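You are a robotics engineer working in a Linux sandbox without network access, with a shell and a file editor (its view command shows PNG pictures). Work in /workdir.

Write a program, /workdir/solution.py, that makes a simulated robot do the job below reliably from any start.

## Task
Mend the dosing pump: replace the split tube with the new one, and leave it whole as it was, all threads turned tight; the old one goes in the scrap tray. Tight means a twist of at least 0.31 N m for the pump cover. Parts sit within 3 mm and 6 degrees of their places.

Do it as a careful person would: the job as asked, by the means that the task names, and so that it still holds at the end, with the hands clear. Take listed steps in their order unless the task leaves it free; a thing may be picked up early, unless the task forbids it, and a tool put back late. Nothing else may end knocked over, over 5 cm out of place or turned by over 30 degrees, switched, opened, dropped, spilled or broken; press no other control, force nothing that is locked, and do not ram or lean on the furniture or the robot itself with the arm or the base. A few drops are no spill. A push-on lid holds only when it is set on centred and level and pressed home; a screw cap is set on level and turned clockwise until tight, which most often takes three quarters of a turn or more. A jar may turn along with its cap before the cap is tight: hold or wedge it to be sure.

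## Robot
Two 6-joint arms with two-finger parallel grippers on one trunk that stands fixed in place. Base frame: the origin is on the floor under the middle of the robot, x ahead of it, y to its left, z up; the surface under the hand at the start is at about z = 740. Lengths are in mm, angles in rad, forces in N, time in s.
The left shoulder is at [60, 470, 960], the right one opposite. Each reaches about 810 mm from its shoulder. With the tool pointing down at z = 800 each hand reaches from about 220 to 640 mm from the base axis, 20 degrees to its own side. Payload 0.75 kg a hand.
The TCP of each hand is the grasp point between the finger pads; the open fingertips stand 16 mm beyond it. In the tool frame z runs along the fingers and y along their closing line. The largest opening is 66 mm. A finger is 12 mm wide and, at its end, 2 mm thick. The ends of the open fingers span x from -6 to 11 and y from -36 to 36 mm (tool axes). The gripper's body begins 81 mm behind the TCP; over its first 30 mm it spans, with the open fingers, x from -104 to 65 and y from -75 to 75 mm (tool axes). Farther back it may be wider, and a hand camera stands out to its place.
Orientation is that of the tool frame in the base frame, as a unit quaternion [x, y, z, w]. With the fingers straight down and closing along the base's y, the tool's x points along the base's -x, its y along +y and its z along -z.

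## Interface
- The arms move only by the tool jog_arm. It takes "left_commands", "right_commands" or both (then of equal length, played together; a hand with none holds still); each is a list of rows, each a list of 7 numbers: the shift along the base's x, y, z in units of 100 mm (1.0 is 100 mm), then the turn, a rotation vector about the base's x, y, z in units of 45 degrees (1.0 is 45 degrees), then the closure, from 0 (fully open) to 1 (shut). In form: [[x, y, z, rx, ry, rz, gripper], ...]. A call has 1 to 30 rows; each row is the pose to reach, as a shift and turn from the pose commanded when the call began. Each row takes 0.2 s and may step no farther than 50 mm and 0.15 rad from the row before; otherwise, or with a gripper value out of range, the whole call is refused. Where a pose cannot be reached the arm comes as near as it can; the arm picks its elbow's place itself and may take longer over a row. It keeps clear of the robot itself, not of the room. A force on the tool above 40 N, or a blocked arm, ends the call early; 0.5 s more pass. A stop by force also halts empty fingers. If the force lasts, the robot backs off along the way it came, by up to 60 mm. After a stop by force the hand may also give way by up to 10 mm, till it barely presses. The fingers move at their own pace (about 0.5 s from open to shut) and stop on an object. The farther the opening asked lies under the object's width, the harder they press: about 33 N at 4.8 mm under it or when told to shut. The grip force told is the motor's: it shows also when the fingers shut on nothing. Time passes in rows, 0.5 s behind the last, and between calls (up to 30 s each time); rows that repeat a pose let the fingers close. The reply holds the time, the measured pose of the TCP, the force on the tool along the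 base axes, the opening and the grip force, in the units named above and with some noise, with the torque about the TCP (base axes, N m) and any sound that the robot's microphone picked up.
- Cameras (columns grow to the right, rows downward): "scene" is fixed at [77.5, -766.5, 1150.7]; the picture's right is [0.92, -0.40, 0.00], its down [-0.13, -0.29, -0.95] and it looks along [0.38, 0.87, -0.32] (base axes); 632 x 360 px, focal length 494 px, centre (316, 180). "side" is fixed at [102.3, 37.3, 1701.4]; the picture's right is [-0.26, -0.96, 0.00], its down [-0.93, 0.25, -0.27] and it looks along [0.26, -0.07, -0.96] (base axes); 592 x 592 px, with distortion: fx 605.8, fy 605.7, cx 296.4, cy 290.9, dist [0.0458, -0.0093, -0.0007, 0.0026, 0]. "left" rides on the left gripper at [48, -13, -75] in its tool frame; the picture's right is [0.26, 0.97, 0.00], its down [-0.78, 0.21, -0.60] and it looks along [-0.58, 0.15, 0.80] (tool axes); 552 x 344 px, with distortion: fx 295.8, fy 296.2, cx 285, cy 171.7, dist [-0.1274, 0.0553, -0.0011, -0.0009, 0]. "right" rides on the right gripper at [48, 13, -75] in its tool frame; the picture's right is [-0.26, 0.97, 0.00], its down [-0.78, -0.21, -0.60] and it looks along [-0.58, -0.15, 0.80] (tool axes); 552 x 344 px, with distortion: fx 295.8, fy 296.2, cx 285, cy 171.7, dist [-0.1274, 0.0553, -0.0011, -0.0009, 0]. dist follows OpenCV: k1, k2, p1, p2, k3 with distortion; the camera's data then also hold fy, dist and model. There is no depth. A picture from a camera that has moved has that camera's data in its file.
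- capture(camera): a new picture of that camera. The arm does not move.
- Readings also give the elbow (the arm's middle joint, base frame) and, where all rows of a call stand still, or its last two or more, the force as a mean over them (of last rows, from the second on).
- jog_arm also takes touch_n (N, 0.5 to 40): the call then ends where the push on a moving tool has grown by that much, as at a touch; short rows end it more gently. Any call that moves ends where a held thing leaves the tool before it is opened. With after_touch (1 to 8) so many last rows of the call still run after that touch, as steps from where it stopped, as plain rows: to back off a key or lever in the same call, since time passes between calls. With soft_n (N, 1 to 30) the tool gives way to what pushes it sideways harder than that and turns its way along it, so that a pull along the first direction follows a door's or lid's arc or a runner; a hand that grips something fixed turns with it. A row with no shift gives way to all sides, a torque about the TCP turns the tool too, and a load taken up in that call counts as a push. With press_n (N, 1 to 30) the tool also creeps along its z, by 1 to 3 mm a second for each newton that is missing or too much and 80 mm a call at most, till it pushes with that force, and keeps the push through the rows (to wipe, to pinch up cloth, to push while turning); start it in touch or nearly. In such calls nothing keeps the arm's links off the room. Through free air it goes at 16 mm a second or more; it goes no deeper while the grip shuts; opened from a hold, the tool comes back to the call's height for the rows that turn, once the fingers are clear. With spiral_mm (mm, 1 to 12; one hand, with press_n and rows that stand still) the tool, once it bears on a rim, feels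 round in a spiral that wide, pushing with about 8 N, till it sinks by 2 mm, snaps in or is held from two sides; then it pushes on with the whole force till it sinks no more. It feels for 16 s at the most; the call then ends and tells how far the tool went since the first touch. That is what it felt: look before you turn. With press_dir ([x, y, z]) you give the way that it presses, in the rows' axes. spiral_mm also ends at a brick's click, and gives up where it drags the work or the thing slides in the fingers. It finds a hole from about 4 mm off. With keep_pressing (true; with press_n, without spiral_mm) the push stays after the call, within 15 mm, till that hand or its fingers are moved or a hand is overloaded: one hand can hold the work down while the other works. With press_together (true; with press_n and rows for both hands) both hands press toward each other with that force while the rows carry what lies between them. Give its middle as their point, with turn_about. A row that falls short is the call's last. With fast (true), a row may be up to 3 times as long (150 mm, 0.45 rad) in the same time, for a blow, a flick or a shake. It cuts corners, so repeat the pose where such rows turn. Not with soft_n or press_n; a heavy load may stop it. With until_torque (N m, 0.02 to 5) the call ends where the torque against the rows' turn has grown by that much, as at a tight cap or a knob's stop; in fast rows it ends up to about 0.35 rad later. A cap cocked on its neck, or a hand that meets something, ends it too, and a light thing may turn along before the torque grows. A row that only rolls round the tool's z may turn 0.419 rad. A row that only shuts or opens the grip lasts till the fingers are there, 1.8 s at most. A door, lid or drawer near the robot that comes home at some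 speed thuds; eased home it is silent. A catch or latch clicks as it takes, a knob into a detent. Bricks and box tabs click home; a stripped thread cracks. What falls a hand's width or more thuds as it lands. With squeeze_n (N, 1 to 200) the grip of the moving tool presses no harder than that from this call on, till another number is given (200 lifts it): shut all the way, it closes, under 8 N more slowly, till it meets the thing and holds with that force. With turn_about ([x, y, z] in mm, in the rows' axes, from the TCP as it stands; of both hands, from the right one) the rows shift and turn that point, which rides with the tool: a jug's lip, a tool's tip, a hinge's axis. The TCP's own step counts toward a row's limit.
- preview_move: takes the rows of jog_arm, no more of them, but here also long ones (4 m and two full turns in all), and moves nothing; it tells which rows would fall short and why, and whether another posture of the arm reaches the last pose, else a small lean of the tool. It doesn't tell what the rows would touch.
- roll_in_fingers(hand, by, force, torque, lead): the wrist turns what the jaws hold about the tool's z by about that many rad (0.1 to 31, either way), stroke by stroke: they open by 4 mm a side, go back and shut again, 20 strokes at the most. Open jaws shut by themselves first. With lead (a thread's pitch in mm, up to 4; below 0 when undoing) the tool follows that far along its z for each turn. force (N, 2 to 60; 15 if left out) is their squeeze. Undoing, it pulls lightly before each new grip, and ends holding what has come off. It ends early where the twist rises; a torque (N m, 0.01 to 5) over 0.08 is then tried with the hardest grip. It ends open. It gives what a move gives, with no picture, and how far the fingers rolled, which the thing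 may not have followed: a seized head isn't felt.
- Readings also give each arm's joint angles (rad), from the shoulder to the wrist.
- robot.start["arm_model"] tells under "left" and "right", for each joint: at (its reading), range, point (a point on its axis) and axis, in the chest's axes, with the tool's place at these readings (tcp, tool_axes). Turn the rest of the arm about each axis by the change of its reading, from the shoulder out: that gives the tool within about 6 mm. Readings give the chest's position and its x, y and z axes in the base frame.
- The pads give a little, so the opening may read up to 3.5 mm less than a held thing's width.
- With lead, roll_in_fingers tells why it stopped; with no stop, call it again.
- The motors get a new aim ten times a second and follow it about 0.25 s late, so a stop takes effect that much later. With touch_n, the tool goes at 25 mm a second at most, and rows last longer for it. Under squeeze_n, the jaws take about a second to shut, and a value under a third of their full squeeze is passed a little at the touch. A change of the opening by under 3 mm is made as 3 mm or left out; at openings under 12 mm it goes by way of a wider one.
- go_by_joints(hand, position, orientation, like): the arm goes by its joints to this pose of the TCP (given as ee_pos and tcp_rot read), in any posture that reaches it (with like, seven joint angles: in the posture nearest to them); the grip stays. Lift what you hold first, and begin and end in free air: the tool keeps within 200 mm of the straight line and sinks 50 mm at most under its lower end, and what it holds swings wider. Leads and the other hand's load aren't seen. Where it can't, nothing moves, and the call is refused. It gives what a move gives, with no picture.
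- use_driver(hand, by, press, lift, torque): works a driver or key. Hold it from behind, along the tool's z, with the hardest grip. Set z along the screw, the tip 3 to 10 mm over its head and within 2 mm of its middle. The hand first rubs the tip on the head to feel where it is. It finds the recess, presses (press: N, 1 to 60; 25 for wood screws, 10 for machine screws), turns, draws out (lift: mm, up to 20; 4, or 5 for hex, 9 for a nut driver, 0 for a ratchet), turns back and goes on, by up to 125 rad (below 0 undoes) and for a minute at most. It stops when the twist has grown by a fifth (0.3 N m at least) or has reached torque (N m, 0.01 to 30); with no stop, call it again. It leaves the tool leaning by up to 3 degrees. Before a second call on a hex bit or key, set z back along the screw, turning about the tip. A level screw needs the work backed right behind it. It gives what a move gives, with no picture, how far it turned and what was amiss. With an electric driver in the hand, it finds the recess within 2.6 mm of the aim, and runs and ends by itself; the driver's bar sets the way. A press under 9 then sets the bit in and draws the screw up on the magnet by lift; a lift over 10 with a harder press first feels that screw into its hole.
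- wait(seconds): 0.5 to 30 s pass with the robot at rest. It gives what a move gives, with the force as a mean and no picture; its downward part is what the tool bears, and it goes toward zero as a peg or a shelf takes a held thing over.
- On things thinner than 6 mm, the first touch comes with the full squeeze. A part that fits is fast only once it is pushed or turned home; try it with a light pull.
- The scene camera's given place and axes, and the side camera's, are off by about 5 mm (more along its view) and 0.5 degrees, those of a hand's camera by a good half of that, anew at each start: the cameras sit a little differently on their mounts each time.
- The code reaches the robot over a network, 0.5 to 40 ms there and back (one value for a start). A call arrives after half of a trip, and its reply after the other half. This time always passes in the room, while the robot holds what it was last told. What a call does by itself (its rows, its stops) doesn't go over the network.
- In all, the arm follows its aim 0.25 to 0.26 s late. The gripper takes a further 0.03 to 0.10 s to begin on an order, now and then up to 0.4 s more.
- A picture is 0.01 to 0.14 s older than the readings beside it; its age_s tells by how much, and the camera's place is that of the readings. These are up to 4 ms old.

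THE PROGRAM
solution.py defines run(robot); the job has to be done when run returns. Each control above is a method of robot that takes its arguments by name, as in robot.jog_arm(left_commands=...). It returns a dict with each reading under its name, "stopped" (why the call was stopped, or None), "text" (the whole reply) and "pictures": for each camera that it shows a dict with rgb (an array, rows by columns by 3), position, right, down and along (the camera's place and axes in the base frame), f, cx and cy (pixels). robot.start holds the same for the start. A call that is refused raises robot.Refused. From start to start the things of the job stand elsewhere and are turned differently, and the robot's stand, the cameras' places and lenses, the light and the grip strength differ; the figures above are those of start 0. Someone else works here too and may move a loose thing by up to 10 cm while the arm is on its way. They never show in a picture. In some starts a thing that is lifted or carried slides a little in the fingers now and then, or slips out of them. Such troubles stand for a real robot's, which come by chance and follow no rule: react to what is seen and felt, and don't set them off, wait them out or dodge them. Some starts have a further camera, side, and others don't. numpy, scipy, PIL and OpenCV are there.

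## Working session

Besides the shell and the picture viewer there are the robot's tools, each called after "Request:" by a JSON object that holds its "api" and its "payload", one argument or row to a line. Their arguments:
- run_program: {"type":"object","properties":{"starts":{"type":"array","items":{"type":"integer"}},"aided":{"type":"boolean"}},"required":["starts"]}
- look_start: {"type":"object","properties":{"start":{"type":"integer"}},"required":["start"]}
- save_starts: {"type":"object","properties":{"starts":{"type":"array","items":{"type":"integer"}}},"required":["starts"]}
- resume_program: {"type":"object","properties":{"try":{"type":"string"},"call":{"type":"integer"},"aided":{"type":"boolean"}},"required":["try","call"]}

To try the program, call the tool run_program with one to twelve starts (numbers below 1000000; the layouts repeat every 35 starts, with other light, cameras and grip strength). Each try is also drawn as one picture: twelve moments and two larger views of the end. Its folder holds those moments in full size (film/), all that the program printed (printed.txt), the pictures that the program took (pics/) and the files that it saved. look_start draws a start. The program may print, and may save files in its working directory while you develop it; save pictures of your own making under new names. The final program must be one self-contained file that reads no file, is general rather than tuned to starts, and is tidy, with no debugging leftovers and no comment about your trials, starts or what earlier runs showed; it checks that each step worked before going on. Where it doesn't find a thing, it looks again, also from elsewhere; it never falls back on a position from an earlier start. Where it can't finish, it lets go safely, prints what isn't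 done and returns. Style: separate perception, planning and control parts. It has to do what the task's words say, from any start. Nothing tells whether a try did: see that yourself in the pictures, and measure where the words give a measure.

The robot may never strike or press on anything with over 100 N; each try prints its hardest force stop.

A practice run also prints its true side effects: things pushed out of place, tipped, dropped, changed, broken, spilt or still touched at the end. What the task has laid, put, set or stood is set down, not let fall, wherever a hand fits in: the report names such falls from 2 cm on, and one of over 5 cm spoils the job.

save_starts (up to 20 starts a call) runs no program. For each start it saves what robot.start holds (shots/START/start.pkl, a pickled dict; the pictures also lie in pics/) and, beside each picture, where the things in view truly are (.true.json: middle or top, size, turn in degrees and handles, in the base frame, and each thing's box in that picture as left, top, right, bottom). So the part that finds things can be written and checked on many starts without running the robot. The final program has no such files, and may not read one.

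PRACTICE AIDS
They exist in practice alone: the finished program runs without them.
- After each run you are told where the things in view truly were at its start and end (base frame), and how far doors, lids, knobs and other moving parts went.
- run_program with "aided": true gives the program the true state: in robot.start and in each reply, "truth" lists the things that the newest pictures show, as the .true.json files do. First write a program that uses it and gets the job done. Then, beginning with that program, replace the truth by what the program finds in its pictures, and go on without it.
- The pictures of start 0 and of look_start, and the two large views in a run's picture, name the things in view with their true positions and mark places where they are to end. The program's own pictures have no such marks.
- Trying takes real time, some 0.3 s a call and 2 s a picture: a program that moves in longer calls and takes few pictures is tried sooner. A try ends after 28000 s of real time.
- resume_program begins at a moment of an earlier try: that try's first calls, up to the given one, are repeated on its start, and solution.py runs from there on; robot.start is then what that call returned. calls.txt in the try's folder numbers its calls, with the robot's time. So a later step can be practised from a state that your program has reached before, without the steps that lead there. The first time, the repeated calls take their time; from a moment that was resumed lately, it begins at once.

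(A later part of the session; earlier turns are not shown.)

```bash
cd /workdir && sed -n 1195,1728p solution.py
```

```text
        if abs(self.opening - width) > 2:
            self.closure = 1 - width / FULL_OPENING
            self.send([self.command], rest=3)

    def close_on(self, part, part_pose):
        """Shuts the fingers; tells whether they hold the part."""
        self.closure = 1.0
        self.send([self.command], rest=4)
        if abs(self.opening - part.width) < 3:
            self.load, self.load_pose = part, part.clamped(inverse(self.pose) @ part_pose)
        return self.load is part

    def assume_load_level(self):
        """Pressed on something level, a held thing pivots in the fingers and lies flat."""
        load, closing = self.pose @ self.load_pose, self.pose[:3, 1]
        flat_load = pivoted(load, -closing * (lean_and_yaw(load)[0] @ closing), apply(load, self.load.middle))
        self.load_pose = inverse(self.pose) @ flat_load

    def tool_for(self, load_target):
        return load_target @ inverse(self.load_pose)


# =============================================================================
# The job
# =============================================================================

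LOOKOUT = pose((25, 0, -65))    # from a grip back to where the camera sees the whole part
HOVER = pose((0, 0, -24))       # from a grip back to where the fingers are just clear
BRINK = pose((0, 0, -7))        # from a grip back to where a gentle last step begins
FARTHER = pose((40, 0, -90))    # from a view back to a wider one
SEATING_FORCE = {NEW_TUBE: 12, ROTOR: 10, COVER: 6}
CATCHING_FORCE = 11             # N under which the loose cover catches its thread
PINCH_FORCE = 25                # N to push the rotor's rollers past the tube
TWIST = 0.45                    # N m beyond the wrist's friction; tight is 0.31


class Job:
    def __init__(self, robot):
        link = Link(robot)
        self.arms = [Arm(link, side) for side in ("left", "right")]
        self.scene = Scene()
        self.arm = None
        self.choices = {}
        self.wound = THREAD_TURN    # how far the cover is screwed on

    # ---- getting about

    def rest(self, arm):
        if arm.pose[2, 3] < 930:
            arm.rise(950 - arm.pose[2, 3])
        arm.travel(aim((300, arm.kinematics.outward * 350, 1030)))

    def use(self, arm):
        """Makes an arm the working one; the other keeps out of its way."""
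        if arm is not self.arm:
            self.rest(next(other for other in self.arms if other is not arm))
            self.arm = arm
        if not arm.load:
            arm.open()

    def arms_by_reach(self, part):
        """Both arms, first the one that is nearer to a part."""
        above = aim(self.scene.poses[part][:3, 3])
        return sorted(self.arms, key=lambda arm: arm.kinematics.span(above) - 12 * (arm is self.arm))

    def move(self, goal):
        for corner in (plan_carry if self.arm.load else plan_transit)(self.arm, self.scene, goal):
            self.arm.travel(corner)

    # ---- looking

    def look(self):
        """A picture from the working hand; what it holds is measured anew in it."""
        arm, picture = self.arm, self.arm.look()
        if arm.load:
            self.scene.put(arm.load, arm.pose @ arm.load_pose)
            self.scene.refine_held(picture, arm.load, arm.pose)
            arm.load_pose = inverse(arm.pose) @ self.scene.poses[arm.load]
        return picture

    def locate(self, part, near=None):
        """Looks over the table from one place after another till a part is found."""
        near = self.scene.poses[part][:3, 3] if near is None else near
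        for arm, view in plan_views([self.arm] if self.arm and self.arm.load else self.arms, near)[:12]:
            self.use(arm)
            self.move(view)
            if self.scene.find(self.look(), part):
                return
        raise Setback(f"the {part.name} is not to be seen")

    def glance(self, view, part):
        """Seeks a part from a pose in its frame, then from elsewhere; returns the picture if it lay as expected."""
        scene, before = self.scene, self.scene.poses[part]
        self.move(before @ view)
        picture = self.look()
        if scene.find(picture, part):
            return picture if scene.has_stayed(part, before) else None
        self.move(before @ view @ FARTHER)
        if not scene.find(self.look(), part):
            self.locate(part)
        return None

    def look_from(self, view, part):
        """Brings the working hand to a pose in a part's frame and measures the part from there."""
        arm = self.arm
        for _ in range(4):
            self.use(arm)
            picture = self.glance(view, part)
            if picture:
                return picture
        raise Setback(f"the {part.name} does not stay in view")

    def view_pump(self, view):
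        """Measures the pump from a pose in its frame, and levels the working arm by it."""
        picture = self.look_from(view, PUMP)
        correction = self.arm.level(self.scene.poses[PUMP], PUMP_Z)
        self.scene.put(PUMP, correction @ self.scene.poses[PUMP])
        picture.camera = correction @ picture.camera
        return picture

    def view_scrap_tray(self):
        """Measures the scrap tray from where all of it is in view; a part of it would fit in several ways."""
        scene = self.scene
        for _ in range(4):
            before = scene.poses[SCRAP_TRAY]
            self.use(self.arm)
            self.move(aim((before[0, 3] - 120, before[1, 3] - 30 * self.arm.kinematics.outward, 1000)))
            if not scene.accept(SCRAP_TRAY, scene.fits_anywhere(self.look(), SCRAP_TRAY)):
                self.locate(SCRAP_TRAY)
            elif scene.has_stayed(SCRAP_TRAY, before):
                return
        raise Setback("the scrap tray does not stay in view")

    def view_room(self, arm):
        """Maps the free table on an arm's side, and looks out for the tall pack there."""
        scene, outward = self.scene, arm.kinematics.outward
        self.use(arm)
        for ahead, aside in ((-125, 360), (-165, 280)):
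            self.move(aim((scene.poses[SCRAP_TRAY][0, 3] + ahead, scene.poses[PUMP][1, 3] + aside * outward, 1040)))
            picture = self.look()
            scene.accept(PACK, scene.fits_anywhere(picture, PACK))
        return scene.room(picture)

    def offset_in_pump(self, part):
        """Looks at a part and at the pump below it; returns the part's pose in the pump's frame."""
        scene, picture = self.scene, self.look()
        if not (scene.refine_pump(picture) if self.arm.load else scene.find(picture, PUMP)):
            raise Setback("the pump is not where it was")
        if part is not self.arm.load:
            if not (scene.find_cover_on_pump(picture, self.wound) if part is COVER else scene.find(picture, part)):
                raise Setback(f"the {part.name} is not where it was")
        return scene.in_pump(part)

    def view_cover(self, direction):
        """Measures the cover on the pump from above the grip for a turn, and how far it has truly turned."""
        scene, expected = self.scene, self.scene.in_pump(COVER)
        self.use(self.arms_by_reach(PUMP)[0])
        grip = plan_wing_grip(self.arm, scene.poses[COVER], direction)
        picture = self.view_pump(inverse(scene.poses[PUMP]) @ grip @ LOOKOUT)
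        if not scene.find_cover_on_pump(picture, self.wound):
            raise Setback("the cover is not on the pump")
        self.wound -= wrap(yaw_of(scene.in_pump(COVER)) - yaw_of(expected))

    # ---- handling

    def grasp(self, part, hold):
        """Closes the last few centimetres on a part and grips it."""
        arm, poses = self.arm, self.scene.poses
        arm.open(part.opening)
        hover = poses[part] @ hold @ HOVER
        arm.settle(hover, 2.0, tries=3)
        if length(arm.pose[:3, 3] - hover[:3, 3]) > 15:
            raise Setback(f"the hand is held off the {part.name}")
        if not self.scene.refine(self.look(), part):
            raise Setback(f"the {part.name} is not where it was")
        arm.settle(poses[part] @ hold @ BRINK, 2.0, tries=1)
        arm.settle(poses[part] @ hold, 1.0, tries=4)
        if not arm.close_on(part, poses[part]):
            raise Setback(f"the fingers missed the {part.name}")

    def choose_hold(self, part, target, arms):
        """Picks the hold for a part, and one of the arms to work."""
        choice = self.choices[part] = plan_hold(arms, self.scene, part, target, self.choices.get(part))
        self.scene.put(part, self.scene.poses[part] @ lifted(0, choice.half_turn))
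        self.use(choice.arm)
        return choice.hold

    def take(self, part, target=None):
        """Grips a part in a way that suits its target; with no target the working arm does it."""
        scene, arms = self.scene, [self.arm] if target is None else self.arms
        for attempt in range(6):
            hold = self.choose_hold(part, target, arms)
            before = scene.poses[part]
            if part in scene.mounted:
                picture = self.view_pump(scene.in_pump(part) @ hold @ LOOKOUT)
                scene.unmount(part)
                seen = scene.find(picture, part)
            else:
                seen = self.glance(hold @ LOOKOUT, part)
            turned = length(rotvec(inverse(before) @ scene.poses[part]))
            if seen and scene.has_stayed(part, before) and turned < 0.2 + 0.07 * attempt:
                return self.grasp(part, hold)
        raise Setback(f"the {part.name} keeps moving")

    def release(self):
        arm = self.arm
        self.scene.put(arm.load, arm.pose @ arm.load_pose)
        arm.open(arm.load.opening)
        arm.rise(30)

    def set_down(self, target):
        """Sets the held part down by touch; tells whether its place was free."""
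        arm = self.arm
        height = arm.tool_for(target)[2, 3]
        arm.go(arm.tool_for(moved(target, (0, 0, 27))))
        arm.lower(height)
        if arm.pose[2, 3] > height + 14:
            return False
        self.release()
        return True

    def put_aside(self, part, room, spare=0.0):
        for _ in range(3):
            place = plan_spot(self.arm, self.scene, room, part.radius, spare)
            if place is None:
                break
            room = np.minimum(room, length(TABLE_GRID - place) - part.radius)
            target = plan_parking(self.arm, self.scene, part, place)
            self.move(self.arm.tool_for(moved(target, (0, 0, 50))))
            self.look()
            if self.set_down(target):
                return
        raise Setback(f"there is no place for the {part.name}")

    def shed(self, tube):
        """The rollers pinch the tube, so it rises with the rotor.

        Just clear of the shaft the rotor is tipped and twisted; the ring then holds the tube back, and it drops.
        """
        arm, scene = self.arm, self.scene
        scene.unmount(tube)
        arm.settle(self.tool_at(lifted(23)), 1.2, tries=3)
        for attempt in range(4):
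            tipped = pose((0, 0, 23), turn((0.13 + 0.03 * attempt, 0, 0)))
            arm.settle(self.tool_at(tipped), 1.5, tries=2)
            for angle in plan_twists(arm.rolled):
                arm.go(arm.kinematics.within_reach(self.tool_at(tipped @ lifted(0, angle))))
            if not scene.hangs_on_rotor(self.look(), tube):
                return arm.go(moved(arm.pose, (0, 0, 20)))
        raise Setback(f"the {tube.name} sticks to the rotor")

    def tool_at(self, offset):
        """The tool's pose that brings the held part to a pose in the pump's frame."""
        return self.arm.tool_for(self.scene.poses[PUMP] @ offset)

    def lower_into_pump(self, part):
        """Lines the held part up over its place and lowers it; starts again where it catches.

        The held cover's height shows only roughly, so with each try more is left to the look after letting go.
        """
        arm = self.arm
        self.move(self.tool_at(lifted(48)))
        self.offset_in_pump(part)
        arm.settle(self.tool_at(lifted(35)), 1.5, tries=2)
        self.offset_in_pump(part)
        for attempt in range(5):
            gate, *way = plan_way_in(part, inverse(arm.load_pose))
            for _ in range(3):
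                arm.settle(self.tool_at(gate), 0.7, tries=4)
                if fits(part, inverse(gate) @ self.offset_in_pump(part), 3, slack=1):
                    break
            for offset in way:
                arm.go(self.tool_at(offset))
                if arm.push > FRICTION and arm.pose[2, 3] > self.tool_at(offset)[2, 3] + 9:
                    break
            else:
                arm.press(SEATING_FORCE[part])
            if part is COVER:
                arm.assume_load_level()
            if sits(part, self.offset_in_pump(part), doubt=attempt if part is COVER else 0):
                return
        raise Setback(f"the {part.name} does not go into its place")

    def work_rotor_home(self):
        """The rollers bind on the tube in the last millimetres, so the rotor is rocked under a growing push."""
        for force in (SEATING_FORCE[ROTOR], PINCH_FORCE):
            self.arm.press(force)
            self.arm.wiggle(self.scene.poses[PUMP][:3, 3])

    def centre_in_place(self, part):
        """Shifts and turns the held part within the play that it has in its place."""
        for _ in range(2):
            offset, pump = self.offset_in_pump(part), self.scene.poses[PUMP]
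            if is_centred(offset, 1.3, 2.0):
                return
            error = upright(offset[:3, 3] * (1, 1, 0), yaw_of(offset))
            self.arm.go(pump @ inverse(pump @ error) @ self.arm.pose)
            self.arm.relax()

    def install(self, part):
        """Puts a part in its place, and takes it again if letting go has shifted it."""
        scene = self.scene
        scene.unmount(part)
        home = False
        for _ in range(4):
            if self.arm.load is not part:
                self.view_pump(self.choose_hold(part, scene.poses[PUMP], self.arms) @ LOOKOUT)
                self.take(part, scene.poses[PUMP])
            if not (scene.is_on_pump(part) and sits(part, self.offset_in_pump(part))):
                self.lower_into_pump(part)
                home = False
            if part is ROTOR and not home:
                self.work_rotor_home()
            self.arm.relax()
            if part is not COVER:
                self.centre_in_place(part)
            hold = inverse(self.arm.load_pose)
            self.release()
            self.arm.open()
            self.arm.travel(scene.poses[part] @ hold @ LOOKOUT)
            offset = self.offset_in_pump(part)
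            if not sits(part, offset, doubt=1.2):
                raise Setback(f"the {part.name} does not sit in its place")
            home = offset[2, 3] < 3.5
            if part is COVER or home and is_centred(offset, 2.0, 3.5):
                break
        scene.mounted.append(part)

    def grip_wing(self, direction):
        """Grips the cover for a turn (1: to undo); returns how far the wrist can then go."""
        arm, cover = self.arm, self.scene.poses[COVER]
        self.grasp(COVER, inverse(cover) @ plan_wing_grip(arm, cover, direction))
        return ROLL_LIMIT + direction * arm.rolled

    def turn_cover(self, angle, **options):
        """Turns the gripped cover under a light push; tells whether the turn was stopped."""
        arm, start = self.arm, self.arm.rolled
        arm.send([moved(arm.command, (0, 0, -4))])
        if angle < 0 and self.wound < 0.5:
            arm.press(CATCHING_FORCE)
        stopped = arm.roll(angle, PITCH, **options)
        self.wound += arm.rolled - start
        arm.assume_load_level()
        return bool(stopped)

    def lift_cover(self):
        """Tries the gripped cover with a light pull; tells whether it came off."""
        arm, low = self.arm, self.arm.pose
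        self.scene.unmount(COVER)
        for _ in range(3):
            if arm.pose[2, 3] < low[2, 3] + 14 and arm.push > -1.5 * FRICTION:
                arm.go(arm.kinematics.within_reach(moved(low, (0, 0, 20))))
        self.wound = max(self.wound, 1.0)
        if self.offset_in_pump(COVER)[2, 3] > THREAD_START + 6:
            self.wound = 0.0
            return True
        arm.settle(low, 2.0, tries=3)
        return False

    def unscrew_cover(self):
        """Undoes the cover, and ends with it in the fingers."""
        for _ in range(7):
            self.view_cover(1)
            angle = plan_undo_stroke(self.wound, self.grip_wing(1))
            limit = 1.2 if self.wound > 0.9 * THREAD_TURN else 0.4
            jammed = angle > 0 and self.turn_cover(angle, until_torque=limit)
            self.arm.relax()
            if (jammed or self.wound < 0.2) and self.lift_cover():
                return
            self.release()
        raise Setback("the cover does not come off")

    def pick_loose_cover(self):
        """Takes a cover that seems to lie loose; tells whether it did. On the pump it is first tried with a pull."""
        self.take(COVER)
        if not self.scene.is_on_pump(COVER, within=30) or self.lift_cover():
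            return True
        self.release()
        return False

    def pull_tight(self, friction):
        """Builds up the twist in small steps; tells whether the cover stands it without turning on."""
        firm = 0
        for _ in range(14):
            self.arm.roll(-0.018, rest=2)
            twist = self.arm.twist - friction
            firm += twist > 0.8 * TWIST
            if twist > TWIST or firm == 4:
                return True
        return False

    # ---- the steps

    def survey(self):
        poses = self.scene.poses
        self.locate(PUMP, near=np.array([430, 0]))
        for arm in sorted(self.arms, key=lambda arm: arm is not self.arm):
            self.use(arm)
            x, y, _ = poses[PUMP][:3, 3]
            self.view_pump(inverse(poses[PUMP]) @ aim((x - 70, y + 95 * arm.kinematics.outward, 980)))
        self.locate(SCRAP_TRAY, near=apply(poses[PUMP], (150, -30, 0)))
        self.view_scrap_tray()
        self.locate(NEW_TUBE, near=apply(poses[PUMP], (-150, -30, 0)))

    def remove_cover(self):
        rooms = {arm: self.view_room(arm) for arm in reversed(self.arms_by_reach(COVER))}
        if self.scene.is_on_pump(COVER) or not self.pick_loose_cover():
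            self.unscrew_cover()
        self.put_aside(COVER, rooms[self.arm], spare=ROTOR.radius)

    def remove_rotor(self, tube=OLD_TUBE):
        for arm in self.arms_by_reach(ROTOR):
            room = self.view_room(arm)
            if plan_spot(arm, self.scene, room, ROTOR.radius + 4) is not None:
                break
        self.take(ROTOR)
        if self.scene.is_on_pump(ROTOR):
            self.shed(tube)
        self.put_aside(ROTOR, room)

    def scrap_old_tube(self):
        poses = self.scene.poses

        def target():
            return facing(poses[SCRAP_TRAY], poses[OLD_TUBE]) @ pose((0, 29, 4))

        self.choose_hold(OLD_TUBE, target(), self.arms)
        self.view_scrap_tray()
        self.take(OLD_TUBE, target())
        self.arm.go(moved(self.arm.pose, (0, 0, 30)))
        self.look_from(inverse(poses[SCRAP_TRAY]) @ self.arm.tool_for(moved(target(), (0, 0, 110))), SCRAP_TRAY)
        self.arm.travel(self.arm.tool_for(moved(target(), (0, 0, 45))))
        if not self.set_down(target()):
            raise Setback("the split tube does not go into the scrap tray")
        picture = self.look_from(inverse(poses[SCRAP_TRAY]) @ moved(self.arm.pose, (0, 0, 80)), SCRAP_TRAY)
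        if not (self.scene.find(picture, OLD_TUBE) and self.scene.is_scrapped(OLD_TUBE)):
            raise Setback("the split tube does not lie in the scrap tray")

    def fit_rotor(self):
        """Fits the rotor; where that has dislodged the tube, both are done again."""
        if NEW_TUBE not in self.scene.mounted:
            if self.scene.is_on_pump(ROTOR):
                self.remove_rotor(NEW_TUBE)
            self.install(NEW_TUBE)
        self.install(ROTOR)
        self.scene.unmount(NEW_TUBE)
        if not (self.scene.refine(self.look(), NEW_TUBE) and sits(NEW_TUBE, self.scene.in_pump(NEW_TUBE), doubt=4)):
            raise Setback("the new tube has left its place")
        self.scene.mounted.append(NEW_TUBE)

    def close_cover(self):
        if COVER not in self.scene.mounted:
            if self.scene.is_on_pump(COVER):
                self.unscrew_cover()
            self.wound = 0.0
            self.install(COVER)
        tight = False
        for _ in range(6):
            self.view_cover(-1)
            self.arm.roll(-0.1, rest=2)
            friction = np.clip(self.arm.twist, 0.05, 0.3)
            tight = self.turn_cover(-self.grip_wing(-1), step=0.08, until_torque=0.3) and self.pull_tight(friction)
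            self.arm.relax()
            self.release()
            if tight or self.wound > 2.1 * THREAD_TURN:
                break
        if not (tight and self.wound > 0.6 * THREAD_TURN):
            self.scene.unmount(COVER)
            self.wound = min(self.wound, THREAD_TURN)
            raise Setback("the cover does not run on its thread")

    # ---- running

    def let_go(self):
        """Frees the working hand without letting anything fall."""
        arm = self.arm
        if arm and arm.load:
            arm.relax()
            arm.lower(TABLE_Z + arm.load.handle[2] - arm.load.foot)
            self.release()
        elif arm:
            arm.open(min(max(arm.opening, 34), FULL_OPENING))
            arm.rise(30)

    def attempt(self, step):
        for _ in range(4):
            try:
                step()
                return True
            except Setback as setback:
                print(f"Setback: {setback}.")
                if isinstance(setback, Slip):
                    self.scene.put(setback.part, setback.last_pose)
                try:
                    self.let_go()
                except Setback as further:
                    print(f"Setback: {further}.")
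        return False

    def run(self):
        steps = [("find the parts", self.survey),
                 ("take the cover off", self.remove_cover),
                 ("take the rotor out", self.remove_rotor),
                 ("put the split tube in the scrap tray", self.scrap_old_tube),
                 ("fit the new tube", lambda: self.install(NEW_TUBE)),
                 ("fit the rotor", self.fit_rotor),
                 ("screw the cover on tight", self.close_cover)]
        while steps and self.attempt(steps[0][1]):
            print(f"Done: {steps.pop(0)[0]}.")
        for name, _ in steps:
            print(f"Not done: {name}.")
        if self.arm:
            self.attempt(lambda: self.rest(self.arm))


def fits(part, offset, height, slack):
    """Whether a part's pose in the pump's frame is centred, level and no higher than given."""
    aside = max(length(offset[:2, 3]), abs(apply(offset, part.handle * (1, 1, 0))[0]))
    return aside < slack and offset[2, 3] < height and tilt_of(offset) < np.radians(1.5 * slack)


def sits(part, offset, doubt=0.0):
    """Whether a part is seen down in its place; the cover lies loose on its thread, the rotor on its shaft."""
    height, slack = {NEW_TUBE: (3.2, 2.4), ROTOR: (7.0, 4.0), COVER: (THREAD_START + 2.4, 2.4)}[part]
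    return fits(part, offset, height + doubt, slack + doubt / 2)


def is_centred(offset, aside, degrees):
    """Whether a part that sits in its place is near the middle of its play."""
    return length(offset[:2, 3]) < aside and abs(yaw_of(offset)) < np.radians(degrees)


def run(robot):
    Job(robot).run()
```

Request:
{"api": "run_program", "payload": {
  "starts": [224,225,226,227,228,229,230,231,232,233,234,235]
}}

```text
start 224: the program ran to its end; ended at 545 s after 391 calls; force stops 0; side effects: none; picture: runs/073_start224/film.png
truly, at the start (base frame, mm): dosing pump middle [428.0, 22.0, 789.0], turned -85.0 degrees; new tube middle [334.0, 134.0, 760.0], turned -86.0 degrees; pump rotor middle [443.0, 23.0, 825.0], turned -85.0 degrees; pump cover middle [443.0, 23.0, 849.0], turned -85.0 degrees; split tube middle [416.0, 20.0, 822.0], turned -85.0 degrees; scrap tray top [412.0, -170.0, 749.0], turned -86.0 degrees; scrap tray middle [412.0, -170.0, 760.0], turned -86.0 degrees; service tray middle [412.0, -21.0, 748.0], turned -86.0 degrees; blue coupling middle [361.0, -391.0, 748.0], turned 0.0 degrees; red coupling middle [447.0, -381.0, 748.0], turned 0.0 degrees; detergent pack middle [564.0, -404.0, 822.0], turned -90.0 degrees; pump leaflet middle [730.0, -5.0, 873.0], turned -85.0 degrees
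truly, at the end (base frame, mm): dosing pump middle [430.0, 21.0, 789.0], turned -85.0 degrees; new tube middle [419.0, 20.0, 822.0], turned -85.0 degrees; pump rotor middle [444.0, 22.0, 825.0], turned -85.0 degrees; pump cover middle [444.0, 22.0, 850.0], turned -82.0 degrees; split tube middle [414.0, -172.0, 764.0], turned -87.0 degrees; scrap tray top [413.0, -170.0, 749.0], turned -86.0 degrees; blue coupling middle [361.0, -391.0, 748.0], turned 0.0 degrees; red coupling middle [318.0, -501.0, 748.0], turned 0.0 degrees; red coupling middle [447.0, -381.0, 748.0], turned 0.0 degrees; black plug middle [275.0, -533.0, 748.0], turned 180.0 degrees; detergent pack middle [564.0, -404.0, 822.0], turned -90.0 degrees; scrap tray middle [413.0, -170.0, 760.0], turned -86.0 degrees; blue coupling middle [404.0, -551.0, 748.0], turned 0.0 degrees; rinse aid pack middle [564.0, -505.0, 822.0], turned -90.0 degrees; blue hose middle [362.0, -625.0, 744.0]; red hose middle [447.0, -615.0, 744.0]
Done: find the parts.
Done: take the cover off.
Done: take the rotor out.
Done: put the split tube in the scrap tray.
Done: fit the new tube.
Done: fit the rotor.
Done: screw the cover on tight.

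start 225: the program ran to its end; ended at 535 s after 359 calls; force stops 0; side effects: none; picture: runs/073_start225/film.png
truly, at the start (base frame, mm): dosing pump middle [501.0, -83.0, 789.0], turned -78.0 degrees; new tube middle [397.0, 52.0, 760.0], turned -90.0 degrees; pump rotor middle [515.0, -80.0, 825.0], turned -78.0 degrees; pump cover middle [515.0, -80.0, 849.0], turned -78.0 degrees; split tube middle [489.0, -86.0, 822.0], turned -78.0 degrees; scrap tray top [455.0, -255.0, 749.0], turned -90.0 degrees; scrap tray middle [455.0, -255.0, 760.0], turned -90.0 degrees; service tray middle [465.0, -107.0, 748.0], turned -90.0 degrees; blue coupling middle [411.0, -491.0, 748.0], turned 0.0 degrees; red coupling middle [497.0, -481.0, 748.0], turned 0.0 degrees
truly, at the end (base frame, mm): dosing pump middle [501.0, -84.0, 789.0], turned -80.0 degrees; new tube middle [491.0, -86.0, 822.0], turned -79.0 degrees; pump rotor middle [516.0, -82.0, 825.0], turned -80.0 degrees; pump cover middle [515.0, -82.0, 849.0], turned -87.0 degrees; split tube middle [454.0, -258.0, 764.0], turned -90.0 degrees; scrap tray top [455.0, -255.0, 749.0], turned -90.0 degrees; scrap tray middle [455.0, -255.0, 760.0], turned -90.0 degrees; blue coupling middle [411.0, -491.0, 748.0], turned 0.0 degrees; red coupling middle [497.0, -481.0, 748.0], turned 0.0 degrees; red coupling middle [368.0, -601.0, 748.0], turned 0.0 degrees; service tray middle [465.0, -107.0, 748.0], turned -90.0 degrees; detergent pack middle [614.0, -505.0, 822.0], turned -90.0 degrees; black plug middle [325.0, -633.0, 748.0], turned 180.0 degrees
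Done: find the parts.
Done: take the cover off.
Done: take the rotor out.
Done: put the split tube in the scrap tray.
Done: fit the new tube.
Done: fit the rotor.
Done: screw the cover on tight.

start 226: the program ran to its end; ended at 524 s after 346 calls; force stops 0; side effects: none; picture: runs/073_start226/film.png
truly, at the start (base frame, mm): dosing pump middle [459.0, 163.0, 789.0], turned -97.0 degrees; new tube middle [385.0, 291.0, 760.0], turned -91.0 degrees; pump rotor middle [474.0, 161.0, 825.0], turned -97.0 degrees; pump cover middle [474.0, 161.0, 849.0], turned -97.0 degrees; split tube middle [447.0, 164.0, 822.0], turned -97.0 degrees; scrap tray top [435.0, -18.0, 749.0], turned -91.0 degrees; service tray middle [449.0, 129.0, 748.0], turned -91.0 degrees; scrap tray middle [435.0, -18.0, 760.0], turned -91.0 degrees; blue coupling middle [411.0, -291.0, 748.0], turned 0.0 degrees; red coupling middle [497.0, -281.0, 748.0], turned 0.0 degrees; pump leaflet middle [736.0, 84.0, 873.0], turned -86.0 degrees
truly, at the end (base frame, mm): dosing pump middle [460.0, 162.0, 789.0], turned -97.0 degrees; new tube middle [449.0, 163.0, 822.0], turned -97.0 degrees; pump rotor middle [474.0, 160.0, 825.0], turned -97.0 degrees; pump cover middle [475.0, 160.0, 850.0], turned -95.0 degrees; split tube middle [435.0, -20.0, 764.0], turned -91.0 degrees; scrap tray top [436.0, -19.0, 749.0], turned -91.0 degrees; red coupling middle [368.0, -401.0, 748.0], turned 0.0 degrees; black plug middle [325.0, -433.0, 748.0], turned -180.0 degrees; blue coupling middle [411.0, -291.0, 748.0], turned 0.0 degrees; blue coupling middle [454.0, -451.0, 748.0], turned 0.0 degrees; red coupling middle [497.0, -281.0, 748.0], turned 0.0 degrees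; blue hose middle [412.0, -525.0, 744.0]; detergent pack middle [615.0, -304.0, 822.0], turned -90.0 degrees; rinse aid pack middle [615.0, -405.0, 822.0], turned -90.0 degrees; red hose middle [497.0, -515.0, 744.0]; service tray middle [449.0, 128.0, 748.0], turned -91.0 degrees
Done: find the parts.
Done: take the cover off.
Done: take the rotor out.
Done: put the split tube in the scrap tray.
Done: fit the new tube.
Done: fit the rotor.
Done: screw the cover on tight.

start 227: the program ran to its end; ended at 570 s after 401 calls; force stops 0; side effects: none; picture: runs/073_start227/film.png
truly, at the start (base frame, mm): dosing pump middle [405.0, 26.0, 789.0], turned -73.0 degrees; new tube middle [376.0, 162.0, 760.0], turned -88.0 degrees; pump rotor middle [420.0, 31.0, 825.0], turned -73.0 degrees; pump cover middle [420.0, 31.0, 849.0], turned -73.0 degrees; split tube middle [394.0, 23.0, 822.0], turned -73.0 degrees; scrap tray top [443.0, -144.0, 749.0], turned -88.0 degrees; scrap tray middle [443.0, -144.0, 760.0], turned -88.0 degrees; service tray middle [449.0, 5.0, 748.0], turned -88.0 degrees; blue coupling middle [411.0, -441.0, 748.0], turned 0.0 degrees
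truly, at the end (base frame, mm): dosing pump middle [407.0, 25.0, 789.0], turned -72.0 degrees; new tube middle [397.0, 21.0, 822.0], turned -71.0 degrees; pump rotor middle [421.0, 29.0, 825.0], turned -71.0 degrees; pump cover middle [421.0, 29.0, 850.0], turned -67.0 degrees; split tube middle [444.0, -150.0, 764.0], turned -89.0 degrees; scrap tray top [444.0, -145.0, 749.0], turned -88.0 degrees; blue coupling middle [411.0, -441.0, 748.0], turned 0.0 degrees; red coupling middle [368.0, -551.0, 748.0], turned 0.0 degrees; red coupling middle [497.0, -431.0, 748.0], turned 0.0 degrees; black plug middle [325.0, -583.0, 748.0], turned 180.0 degrees; scrap tray middle [444.0, -145.0, 760.0], turned -88.0 degrees; detergent pack middle [614.0, -454.0, 822.0], turned -90.0 degrees; rinse aid pack middle [614.0, -555.0, 822.0], turned -90.0 degrees
Done: find the parts.
Done: take the cover off.
Done: take the rotor out.
Done: put the split tube in the scrap tray.
Done: fit the new tube.
Done: fit the rotor.
Setback: the cover is not where it was.
Done: screw the cover on tight.

start 228: the program ran to its end; ended at 494 s after 344 calls; force stops 0; side effects: none; picture: runs/073_start228/film.png
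truly, at the start (base frame, mm): dosing pump middle [421.0, 28.0, 789.0], turned -70.0 degrees; new tube middle [393.0, 169.0, 760.0], turned -93.0 degrees; pump rotor middle [436.0, 33.0, 825.0], turned -70.0 degrees; pump cover middle [436.0, 33.0, 849.0], turned -70.0 degrees; split tube middle [410.0, 24.0, 822.0], turned -70.0 degrees; scrap tray top [432.0, -141.0, 749.0], turned -93.0 degrees; scrap tray middle [432.0, -141.0, 760.0], turned -93.0 degrees; service tray middle [451.0, 6.0, 748.0], turned -93.0 degrees; blue coupling middle [411.0, -391.0, 748.0], turned 0.0 degrees; red coupling middle [497.0, -381.0, 748.0], turned 0.0 degrees
truly, at the end (base frame, mm): dosing pump middle [422.0, 26.0, 789.0], turned -70.0 degrees; new tube middle [413.0, 22.0, 822.0], turned -69.0 degrees; pump rotor middle [436.0, 31.0, 825.0], turned -71.0 degrees; pump cover middle [436.0, 31.0, 850.0], turned -80.0 degrees; split tube middle [436.0, -146.0, 764.0], turned -94.0 degrees; scrap tray top [433.0, -142.0, 749.0], turned -93.0 degrees; blue coupling middle [411.0, -391.0, 748.0], turned 0.0 degrees; red coupling middle [368.0, -501.0, 748.0], turned 0.0 degrees; black plug middle [325.0, -533.0, 748.0], turned 180.0 degrees; red coupling middle [497.0, -381.0, 748.0], turned 0.0 degrees; scrap tray middle [433.0, -142.0, 760.0], turned -93.0 degrees; detergent pack middle [614.0, -404.0, 822.0], turned -90.0 degrees; rinse aid pack middle [614.0, -505.0, 822.0], turned -90.0 degrees; blue hose middle [412.0, -625.0, 744.0]; red hose middle [497.0, -615.0, 744.0]
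Done: find the parts.
Done: take the cover off.
Done: take the rotor out.
Done: put the split tube in the scrap tray.
Done: fit the new tube.
Done: fit the rotor.
Done: screw the cover on tight.

start 229: the program ran to its end; ended at 511 s after 359 calls; force stops 0; side effects: none; picture: runs/073_start229/film.png
truly, at the start (base frame, mm): dosing pump middle [372.0, 53.0, 789.0], turned -91.0 degrees; new tube middle [350.0, 186.0, 760.0], turned -93.0 degrees; pump rotor middle [387.0, 52.0, 825.0], turned -91.0 degrees; pump cover middle [387.0, 52.0, 849.0], turned -91.0 degrees; split tube middle [360.0, 53.0, 822.0], turned -91.0 degrees; scrap tray top [389.0, -125.0, 749.0], turned -93.0 degrees; scrap tray middle [389.0, -125.0, 760.0], turned -93.0 degrees; service tray middle [408.0, 22.0, 748.0], turned -93.0 degrees; blue coupling middle [361.0, -391.0, 748.0], turned 0.0 degrees; detergent pack middle [564.0, -404.0, 822.0], turned -90.0 degrees
truly, at the end (base frame, mm): dosing pump middle [373.0, 52.0, 789.0], turned -91.0 degrees; new tube middle [363.0, 52.0, 822.0], turned -90.0 degrees; pump rotor middle [388.0, 51.0, 825.0], turned -89.0 degrees; pump cover middle [388.0, 51.0, 850.0], turned -87.0 degrees; split tube middle [389.0, -132.0, 764.0], turned -95.0 degrees; scrap tray top [389.0, -126.0, 749.0], turned -93.0 degrees; blue coupling middle [361.0, -391.0, 748.0], turned 0.0 degrees; red coupling middle [318.0, -501.0, 748.0], turned 0.0 degrees; red coupling middle [447.0, -381.0, 748.0], turned 0.0 degrees; black plug middle [275.0, -533.0, 748.0], turned 180.0 degrees; detergent pack middle [564.0, -404.0, 822.0], turned -90.0 degrees; blue coupling middle [404.0, -551.0, 748.0], turned 0.0 degrees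; rinse aid pack middle [564.0, -505.0, 822.0], turned -90.0 degrees; scrap tray middle [389.0, -126.0, 760.0], turned -93.0 degrees; blue hose middle [362.0, -625.0, 744.0]; red hose middle [447.0, -615.0, 744.0]
Done: find the parts.
Done: take the cover off.
Done: take the rotor out.
Done: put the split tube in the scrap tray.
Done: fit the new tube.
Done: fit the rotor.
Done: screw the cover on tight.

start 230: the program ran to its end; ended at 404 s after 274 calls; force stops 0; side effects: none; picture: runs/073_start230/film.png
truly, at the start (base frame, mm): dosing pump middle [369.0, -96.0, 789.0], turned -95.0 degrees; new tube middle [343.0, 39.0, 760.0], turned -92.0 degrees; pump rotor middle [384.0, -97.0, 825.0], turned -95.0 degrees; pump cover middle [384.0, -97.0, 849.0], turned -95.0 degrees; split tube middle [357.0, -95.0, 822.0], turned -95.0 degrees; scrap tray top [387.0, -271.0, 749.0], turned -92.0 degrees; scrap tray middle [387.0, -271.0, 760.0], turned -92.0 degrees; service tray middle [403.0, -124.0, 748.0], turned -92.0 degrees; blue coupling middle [361.0, -491.0, 748.0], turned 0.0 degrees; red coupling middle [447.0, -481.0, 748.0], turned 0.0 degrees; detergent pack middle [564.0, -505.0, 822.0], turned -90.0 degrees; pump leaflet middle [705.0, -90.0, 873.0], turned -98.0 degrees
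truly, at the end (base frame, mm): dosing pump middle [369.0, -96.0, 789.0], turned -95.0 degrees; new tube middle [356.0, -95.0, 822.0], turned -95.0 degrees; pump rotor middle [404.0, -443.0, 758.0], turned 20.0 degrees; pump cover middle [305.0, -420.0, 763.0], turned -84.0 degrees; split tube middle [390.0, -270.0, 764.0], turned -93.0 degrees; scrap tray top [388.0, -271.0, 749.0], turned -92.0 degrees; scrap tray middle [388.0, -271.0, 760.0], turned -92.0 degrees; blue coupling middle [361.0, -491.0, 748.0], turned 0.0 degrees; red coupling middle [447.0, -481.0, 748.0], turned 0.0 degrees; detergent pack middle [559.0, -504.0, 822.0], turned -91.0 degrees; service tray middle [404.0, -124.0, 748.0], turned -92.0 degrees; red coupling middle [318.0, -601.0, 748.0], turned 0.0 degrees; black plug middle [275.0, -633.0, 748.0], turned 180.0 degrees; rinse aid pack middle [564.0, -605.0, 822.0], turned -91.0 degrees; blue coupling middle [404.0, -651.0, 748.0], turned 0.0 degrees
Done: find the parts.
Done: take the cover off.
Done: take the rotor out.
Done: put the split tube in the scrap tray.
Done: fit the new tube.
Setback: the rotor slipped out of the fingers.
Setback: the fingers missed the rotor.
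Setback: the fingers missed the rotor.
Setback: the fingers missed the rotor.
Not done: fit the rotor.
Not done: screw the cover on tight.

start 231: the program ran to its end; ended at 552 s after 391 calls; force stops 0; side effects: none; picture: runs/073_start231/film.png
truly, at the start (base frame, mm): dosing pump middle [387.0, 2.0, 789.0], turned -84.0 degrees; new tube middle [345.0, 160.0, 760.0], turned -92.0 degrees; pump rotor middle [402.0, 4.0, 825.0], turned -84.0 degrees; pump cover middle [402.0, 4.0, 849.0], turned -84.0 degrees; split tube middle [375.0, 1.0, 822.0], turned -84.0 degrees; scrap tray top [390.0, -150.0, 749.0], turned -92.0 degrees; scrap tray middle [390.0, -150.0, 760.0], turned -92.0 degrees; service tray middle [406.0, -3.0, 748.0], turned -92.0 degrees; blue coupling middle [361.0, -391.0, 748.0], turned 0.0 degrees
truly, at the end (base frame, mm): dosing pump middle [388.0, -2.0, 789.0], turned -82.0 degrees; new tube middle [378.0, -4.0, 822.0], turned -82.0 degrees; pump rotor middle [403.0, 0.0, 825.0], turned -82.0 degrees; pump cover middle [403.0, 0.0, 850.0], turned -92.0 degrees; split tube middle [392.0, -154.0, 764.0], turned -93.0 degrees; scrap tray top [391.0, -152.0, 749.0], turned -92.0 degrees; blue coupling middle [361.0, -391.0, 748.0], turned 0.0 degrees; red coupling middle [447.0, -381.0, 748.0], turned 0.0 degrees; red coupling middle [318.0, -501.0, 748.0], turned 0.0 degrees; black plug middle [275.0, -533.0, 748.0], turned 180.0 degrees; detergent pack middle [564.0, -404.0, 822.0], turned -90.0 degrees; scrap tray middle [391.0, -152.0, 760.0], turned -92.0 degrees; blue coupling middle [404.0, -551.0, 748.0], turned 0.0 degrees; rinse aid pack middle [564.0, -505.0, 822.0], turned -90.0 degrees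; blue hose middle [362.0, -625.0, 744.0]; red hose middle [447.0, -615.0, 744.0]
Done: find the parts.
Done: take the cover off.
Done: take the rotor out.
Done: put the split tube in the scrap tray.
Done: fit the new tube.
Done: fit the rotor.
Done: screw the cover on tight.

start 232: the program ran to its end; ended at 535 s after 380 calls; force stops 0; side effects: none; picture: runs/073_start232/film.png
truly, at the start (base frame, mm): dosing pump middle [368.0, 13.0, 789.0], turned -81.0 degrees; new tube middle [431.0, 155.0, 760.0], turned -77.0 degrees; pump rotor middle [383.0, 16.0, 825.0], turned -81.0 degrees; pump cover middle [383.0, 16.0, 849.0], turned -81.0 degrees; split tube middle [356.0, 12.0, 822.0], turned -81.0 degrees; scrap tray top [404.0, -166.0, 749.0], turned -86.0 degrees; scrap tray middle [404.0, -166.0, 760.0], turned -86.0 degrees; service tray middle [405.0, -17.0, 748.0], turned -86.0 degrees; blue coupling middle [361.0, -391.0, 748.0], turned 0.0 degrees; red coupling middle [447.0, -381.0, 748.0], turned 0.0 degrees; detergent pack middle [565.0, -404.0, 822.0], turned -90.0 degrees; pump leaflet middle [709.0, 18.0, 873.0], turned -90.0 degrees
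truly, at the end (base frame, mm): dosing pump middle [370.0, 12.0, 789.0], turned -81.0 degrees; new tube middle [360.0, 10.0, 822.0], turned -81.0 degrees; pump rotor middle [385.0, 14.0, 825.0], turned -81.0 degrees; pump cover middle [385.0, 14.0, 850.0], turned -81.0 degrees; split tube middle [404.0, -171.0, 764.0], turned -87.0 degrees; scrap tray top [405.0, -167.0, 749.0], turned -86.0 degrees; blue coupling middle [361.0, -391.0, 748.0], turned 0.0 degrees; red coupling middle [447.0, -381.0, 748.0], turned 0.0 degrees; red coupling middle [318.0, -501.0, 748.0], turned 0.0 degrees; black plug middle [275.0, -533.0, 748.0], turned -180.0 degrees; detergent pack middle [565.0, -404.0, 822.0], turned -90.0 degrees; scrap tray middle [405.0, -167.0, 760.0], turned -86.0 degrees; blue coupling middle [404.0, -551.0, 748.0], turned 0.0 degrees; rinse aid pack middle [565.0, -505.0, 822.0], turned -90.0 degrees; blue hose middle [362.0, -625.0, 744.0]; red hose middle [447.0, -615.0, 744.0]
Done: find the parts.
Done: take the cover off.
Done: take the rotor out.
Done: put the split tube in the scrap tray.
Setback: the new tube is not where it was.
Done: fit the new tube.
Done: fit the rotor.
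Done: screw the cover on tight.

start 233: the program ran to its end; ended at 530 s after 348 calls; force stops 0; side effects: none; picture: runs/073_start233/film.png
truly, at the start (base frame, mm): dosing pump middle [452.0, -26.0, 789.0], turned -87.0 degrees; new tube middle [388.0, 139.0, 760.0], turned 82.0 degrees; pump rotor middle [467.0, -25.0, 825.0], turned -87.0 degrees; pump cover middle [467.0, -25.0, 849.0], turned -87.0 degrees; split tube middle [440.0, -27.0, 822.0], turned -87.0 degrees; scrap tray top [390.0, -187.0, 749.0], turned -91.0 degrees; scrap tray middle [390.0, -187.0, 760.0], turned -91.0 degrees; service tray middle [403.0, -40.0, 748.0], turned -91.0 degrees; blue coupling middle [361.0, -391.0, 748.0], turned 0.0 degrees; red coupling middle [447.0, -381.0, 748.0], turned 0.0 degrees; detergent pack middle [564.0, -404.0, 822.0], turned -90.0 degrees; pump leaflet middle [684.0, -1.0, 873.0], turned -85.0 degrees; red coupling middle [318.0, -501.0, 748.0], turned 0.0 degrees
truly, at the end (base frame, mm): dosing pump middle [453.0, -25.0, 789.0], turned -87.0 degrees; new tube middle [443.0, -25.0, 822.0], turned -87.0 degrees; pump rotor middle [468.0, -24.0, 825.0], turned 95.0 degrees; pump cover middle [468.0, -24.0, 850.0], turned -89.0 degrees; split tube middle [390.0, -188.0, 764.0], turned -92.0 degrees; scrap tray top [391.0, -187.0, 749.0], turned -91.0 degrees; blue coupling middle [361.0, -391.0, 748.0], turned 0.0 degrees; red coupling middle [318.0, -501.0, 748.0], turned 0.0 degrees; red coupling middle [447.0, -381.0, 748.0], turned 0.0 degrees; black plug middle [275.0, -533.0, 748.0], turned 180.0 degrees; scrap tray middle [391.0, -187.0, 760.0], turned -91.0 degrees; detergent pack middle [564.0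, -404.0, 822.0], turned -90.0 degrees; blue coupling middle [404.0, -551.0, 748.0], turned 0.0 degrees; rinse aid pack middle [564.0, -505.0, 822.0], turned -90.0 degrees; blue hose middle [362.0, -625.0, 744.0]; red hose middle [447.0, -615.0, 744.0]
Done: find the parts.
Done: take the cover off.
Done: take the rotor out.
Done: put the split tube in the scrap tray.
Done: fit the new tube.
Done: fit the rotor.
Done: screw the cover on tight.

start 234: the program ran to its end; ended at 496 s after 338 calls; force stops 0; side effects: none; picture: runs/073_start234/film.png
truly, at the start (base frame, mm): dosing pump middle [394.0, 79.0, 789.0], turned -97.0 degrees; new tube middle [446.0, 244.0, 760.0], turned 63.0 degrees; pump rotor middle [409.0, 77.0, 825.0], turned -97.0 degrees; pump cover middle [409.0, 77.0, 849.0], turned -97.0 degrees; split tube middle [382.0, 80.0, 822.0], turned -97.0 degrees; scrap tray top [410.0, -72.0, 749.0], turned -91.0 degrees; scrap tray middle [410.0, -72.0, 760.0], turned -91.0 degrees; service tray middle [422.0, 76.0, 748.0], turned -91.0 degrees; blue coupling middle [361.0, -341.0, 748.0], turned 0.0 degrees; red coupling middle [447.0, -331.0, 748.0], turned 0.0 degrees; detergent pack middle [564.0, -355.0, 822.0], turned -90.0 degrees; pump leaflet middle [703.0, 124.0, 873.0], turned -93.0 degrees
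truly, at the end (base frame, mm): dosing pump middle [395.0, 77.0, 789.0], turned -96.0 degrees; new tube middle [384.0, 78.0, 822.0], turned -96.0 degrees; pump rotor middle [409.0, 76.0, 825.0], turned -96.0 degrees; pump cover middle [410.0, 75.0, 850.0], turned -90.0 degrees; split tube middle [406.0, -77.0, 764.0], turned -91.0 degrees; scrap tray top [411.0, -73.0, 749.0], turned -91.0 degrees; blue coupling middle [361.0, -341.0, 748.0], turned 0.0 degrees; red coupling middle [318.0, -451.0, 748.0], turned 0.0 degrees; black plug middle [275.0, -483.0, 748.0], turned 180.0 degrees; red coupling middle [447.0, -331.0, 748.0], turned 0.0 degrees; blue coupling middle [404.0, -501.0, 748.0], turned 0.0 degrees; detergent pack middle [564.0, -355.0, 822.0], turned -90.0 degrees; rinse aid pack middle [564.0, -456.0, 822.0], turned -90.0 degrees; blue hose middle [362.0, -575.0, 744.0]; red hose middle [447.0, -565.0, 744.0]; service tray middle [423.0, 75.0, 748.0], turned -91.0 degrees
Done: find the parts.
Done: take the cover off.
Done: take the rotor out.
Done: put the split tube in the scrap tray.
Done: fit the new tube.
Done: fit the rotor.
Done: screw the cover on tight.

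start 235: the program ran to its end; ended at 499 s after 343 calls; force stops 0; side effects: none; picture: runs/073_start235/film.png
truly, at the start (base frame, mm): dosing pump middle [392.0, -18.0, 789.0], turned -99.0 degrees; new tube middle [337.0, 109.0, 760.0], turned -88.0 degrees; pump rotor middle [407.0, -21.0, 825.0], turned -99.0 degrees; pump cover middle [407.0, -21.0, 849.0], turned -99.0 degrees; split tube middle [380.0, -16.0, 822.0], turned -99.0 degrees; scrap tray top [406.0, -197.0, 749.0], turned -88.0 degrees; service tray middle [411.0, -49.0, 748.0], turned -88.0 degrees; scrap tray middle [406.0, -197.0, 760.0], turned -88.0 degrees; blue coupling middle [361.0, -391.0, 748.0], turned 0.0 degrees; red coupling middle [447.0, -381.0, 748.0], turned 0.0 degrees; detergent pack middle [564.0, -404.0, 822.0], turned -90.0 degrees; pump leaflet middle [720.0, -34.0, 873.0], turned -89.0 degrees
truly, at the end (base frame, mm): dosing pump middle [394.0, -17.0, 789.0], turned -99.0 degrees; new tube middle [383.0, -15.0, 822.0], turned -99.0 degrees; pump rotor middle [409.0, -19.0, 825.0], turned -100.0 degrees; pump cover middle [409.0, -19.0, 850.0], turned 79.0 degrees; split tube middle [405.0, -197.0, 764.0], turned -89.0 degrees; scrap tray top [407.0, -196.0, 749.0], turned -88.0 degrees; blue coupling middle [361.0, -391.0, 748.0], turned 0.0 degrees; red coupling middle [447.0, -381.0, 748.0], turned 0.0 degrees; red coupling middle [318.0, -501.0, 748.0], turned 0.0 degrees; scrap tray middle [407.0, -196.0, 760.0], turned -88.0 degrees; detergent pack middle [564.0, -404.0, 822.0], turned -90.0 degrees; black plug middle [275.0, -533.0, 748.0], turned 180.0 degrees; blue coupling middle [404.0, -551.0, 748.0], turned 0.0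 degrees; rinse aid pack middle [564.0, -505.0, 822.0], turned -90.0 degrees; blue hose middle [362.0, -625.0, 744.0]; red hose middle [447.0, -615.0, 744.0]
Done: find the parts.
Done: take the cover off.
Done: take the rotor out.
Done: put the split tube in the scrap tray.
Done: fit the new tube.
Done: fit the rotor.
Done: screw the cover on tight.
```

View /workdir/runs/073_start230/film.png

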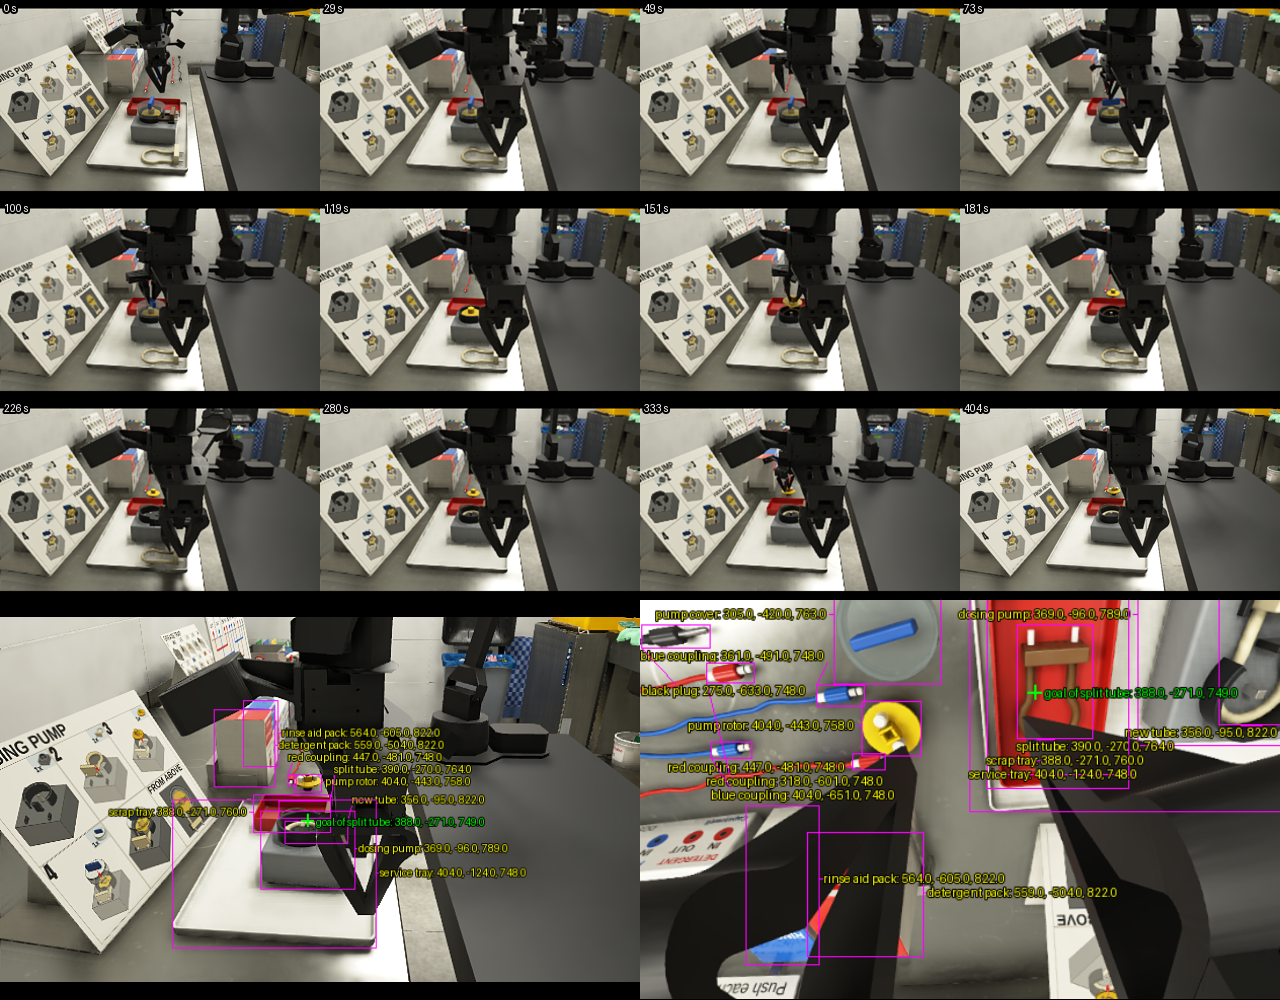

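```bash
cd /workdir && sed -n 205,280p runs/073_start230/calls.txt | cut -c1-230; ls runs/073_start230/pics | tail -40
```

```text
205 294.4 s jog_arm
206 297.5 s jog_arm
207 299.1 s jog_arm
208 300.4 s jog_arm
209 302.4 s jog_arm
210 303.9 s jog_arm
211 308.3 s jog_arm
212 309.4 s jog_arm
213 309.5 s capture
214 311.2 s jog_arm
215 315.5 s jog_arm
216 316.9 s jog_arm
217 316.9 s capture
218 320.5 s jog_arm
219 322.4 s jog_arm
220 324.2 s jog_arm
221 324.2 s capture
222 325.9 s jog_arm
223 327.2 s jog_arm
224 328.4 s jog_arm
225 328.4 s capture
226 332.0 s jog_arm
227 333.4 s jog_arm
228 334.3 s jog_arm
229 335.2 s jog_arm
230 336.2 s jog_arm
231 337.9 s jog_arm
232 339.5 s jog_arm
233 340.8 s jog_arm
234 343.2 s jog_arm
235 345.1 s jog_arm
236 349.1 s jog_arm
237 350.4 s jog_arm
238 350.5 s capture
239 352.1 s jog_arm
240 355.5 s jog_arm
241 357.2 s jog_arm
242 357.3 s capture
243 358.9 s jog_arm
244 360.3 s jog_arm
245 361.4 s jog_arm
246 362.6 s jog_arm
247 362.6 s capture
248 363.8 s jog_arm
249 364.9 s jog_arm
250 365.9 s jog_arm
251 367.6 s jog_arm
252 369.2 s jog_arm
253 370.5 s jog_arm
254 372.4 s jog_arm
255 374.4 s jog_arm
256 377.5 s jog_arm
257 378.7 s jog_arm
258 378.7 s capture
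259 380.4 s jog_arm
260 383.8 s jog_arm
261 385.5 s jog_arm
262 385.5 s capture
263 387.2 s jog_arm
264 388.5 s jog_arm
265 389.7 s jog_arm
266 389.7 s capture
267 390.9 s jog_arm
268 392.1 s jog_arm
269 393.0 s jog_arm
270 394.7 s jog_arm
271 396.3 s jog_arm
272 397.6 s jog_arm
273 399.6 s jog_arm
274 403.7 s jog_arm
191_right.json
191_right.png
196_right.json
196_right.png
199_right.json
199_right.png
206_right.json
206_right.png
208_right.json
208_right.png
210_right.json
210_right.png
218_right.json
218_right.png
222_right.json
222_right.png
228_right.json
228_right.png
231_right.json
231_right.png
247_right.json
247_right.png
252_right.json
252_right.png
256_right.json
256_right.png
260_right.json
260_right.png
274_right.json
274_right.png
279_right.json
279_right.png
284_right.json
284_right.png
296_right.json
296_right.png
300_right.json
300_right.png
304_right.json
304_right.png
```

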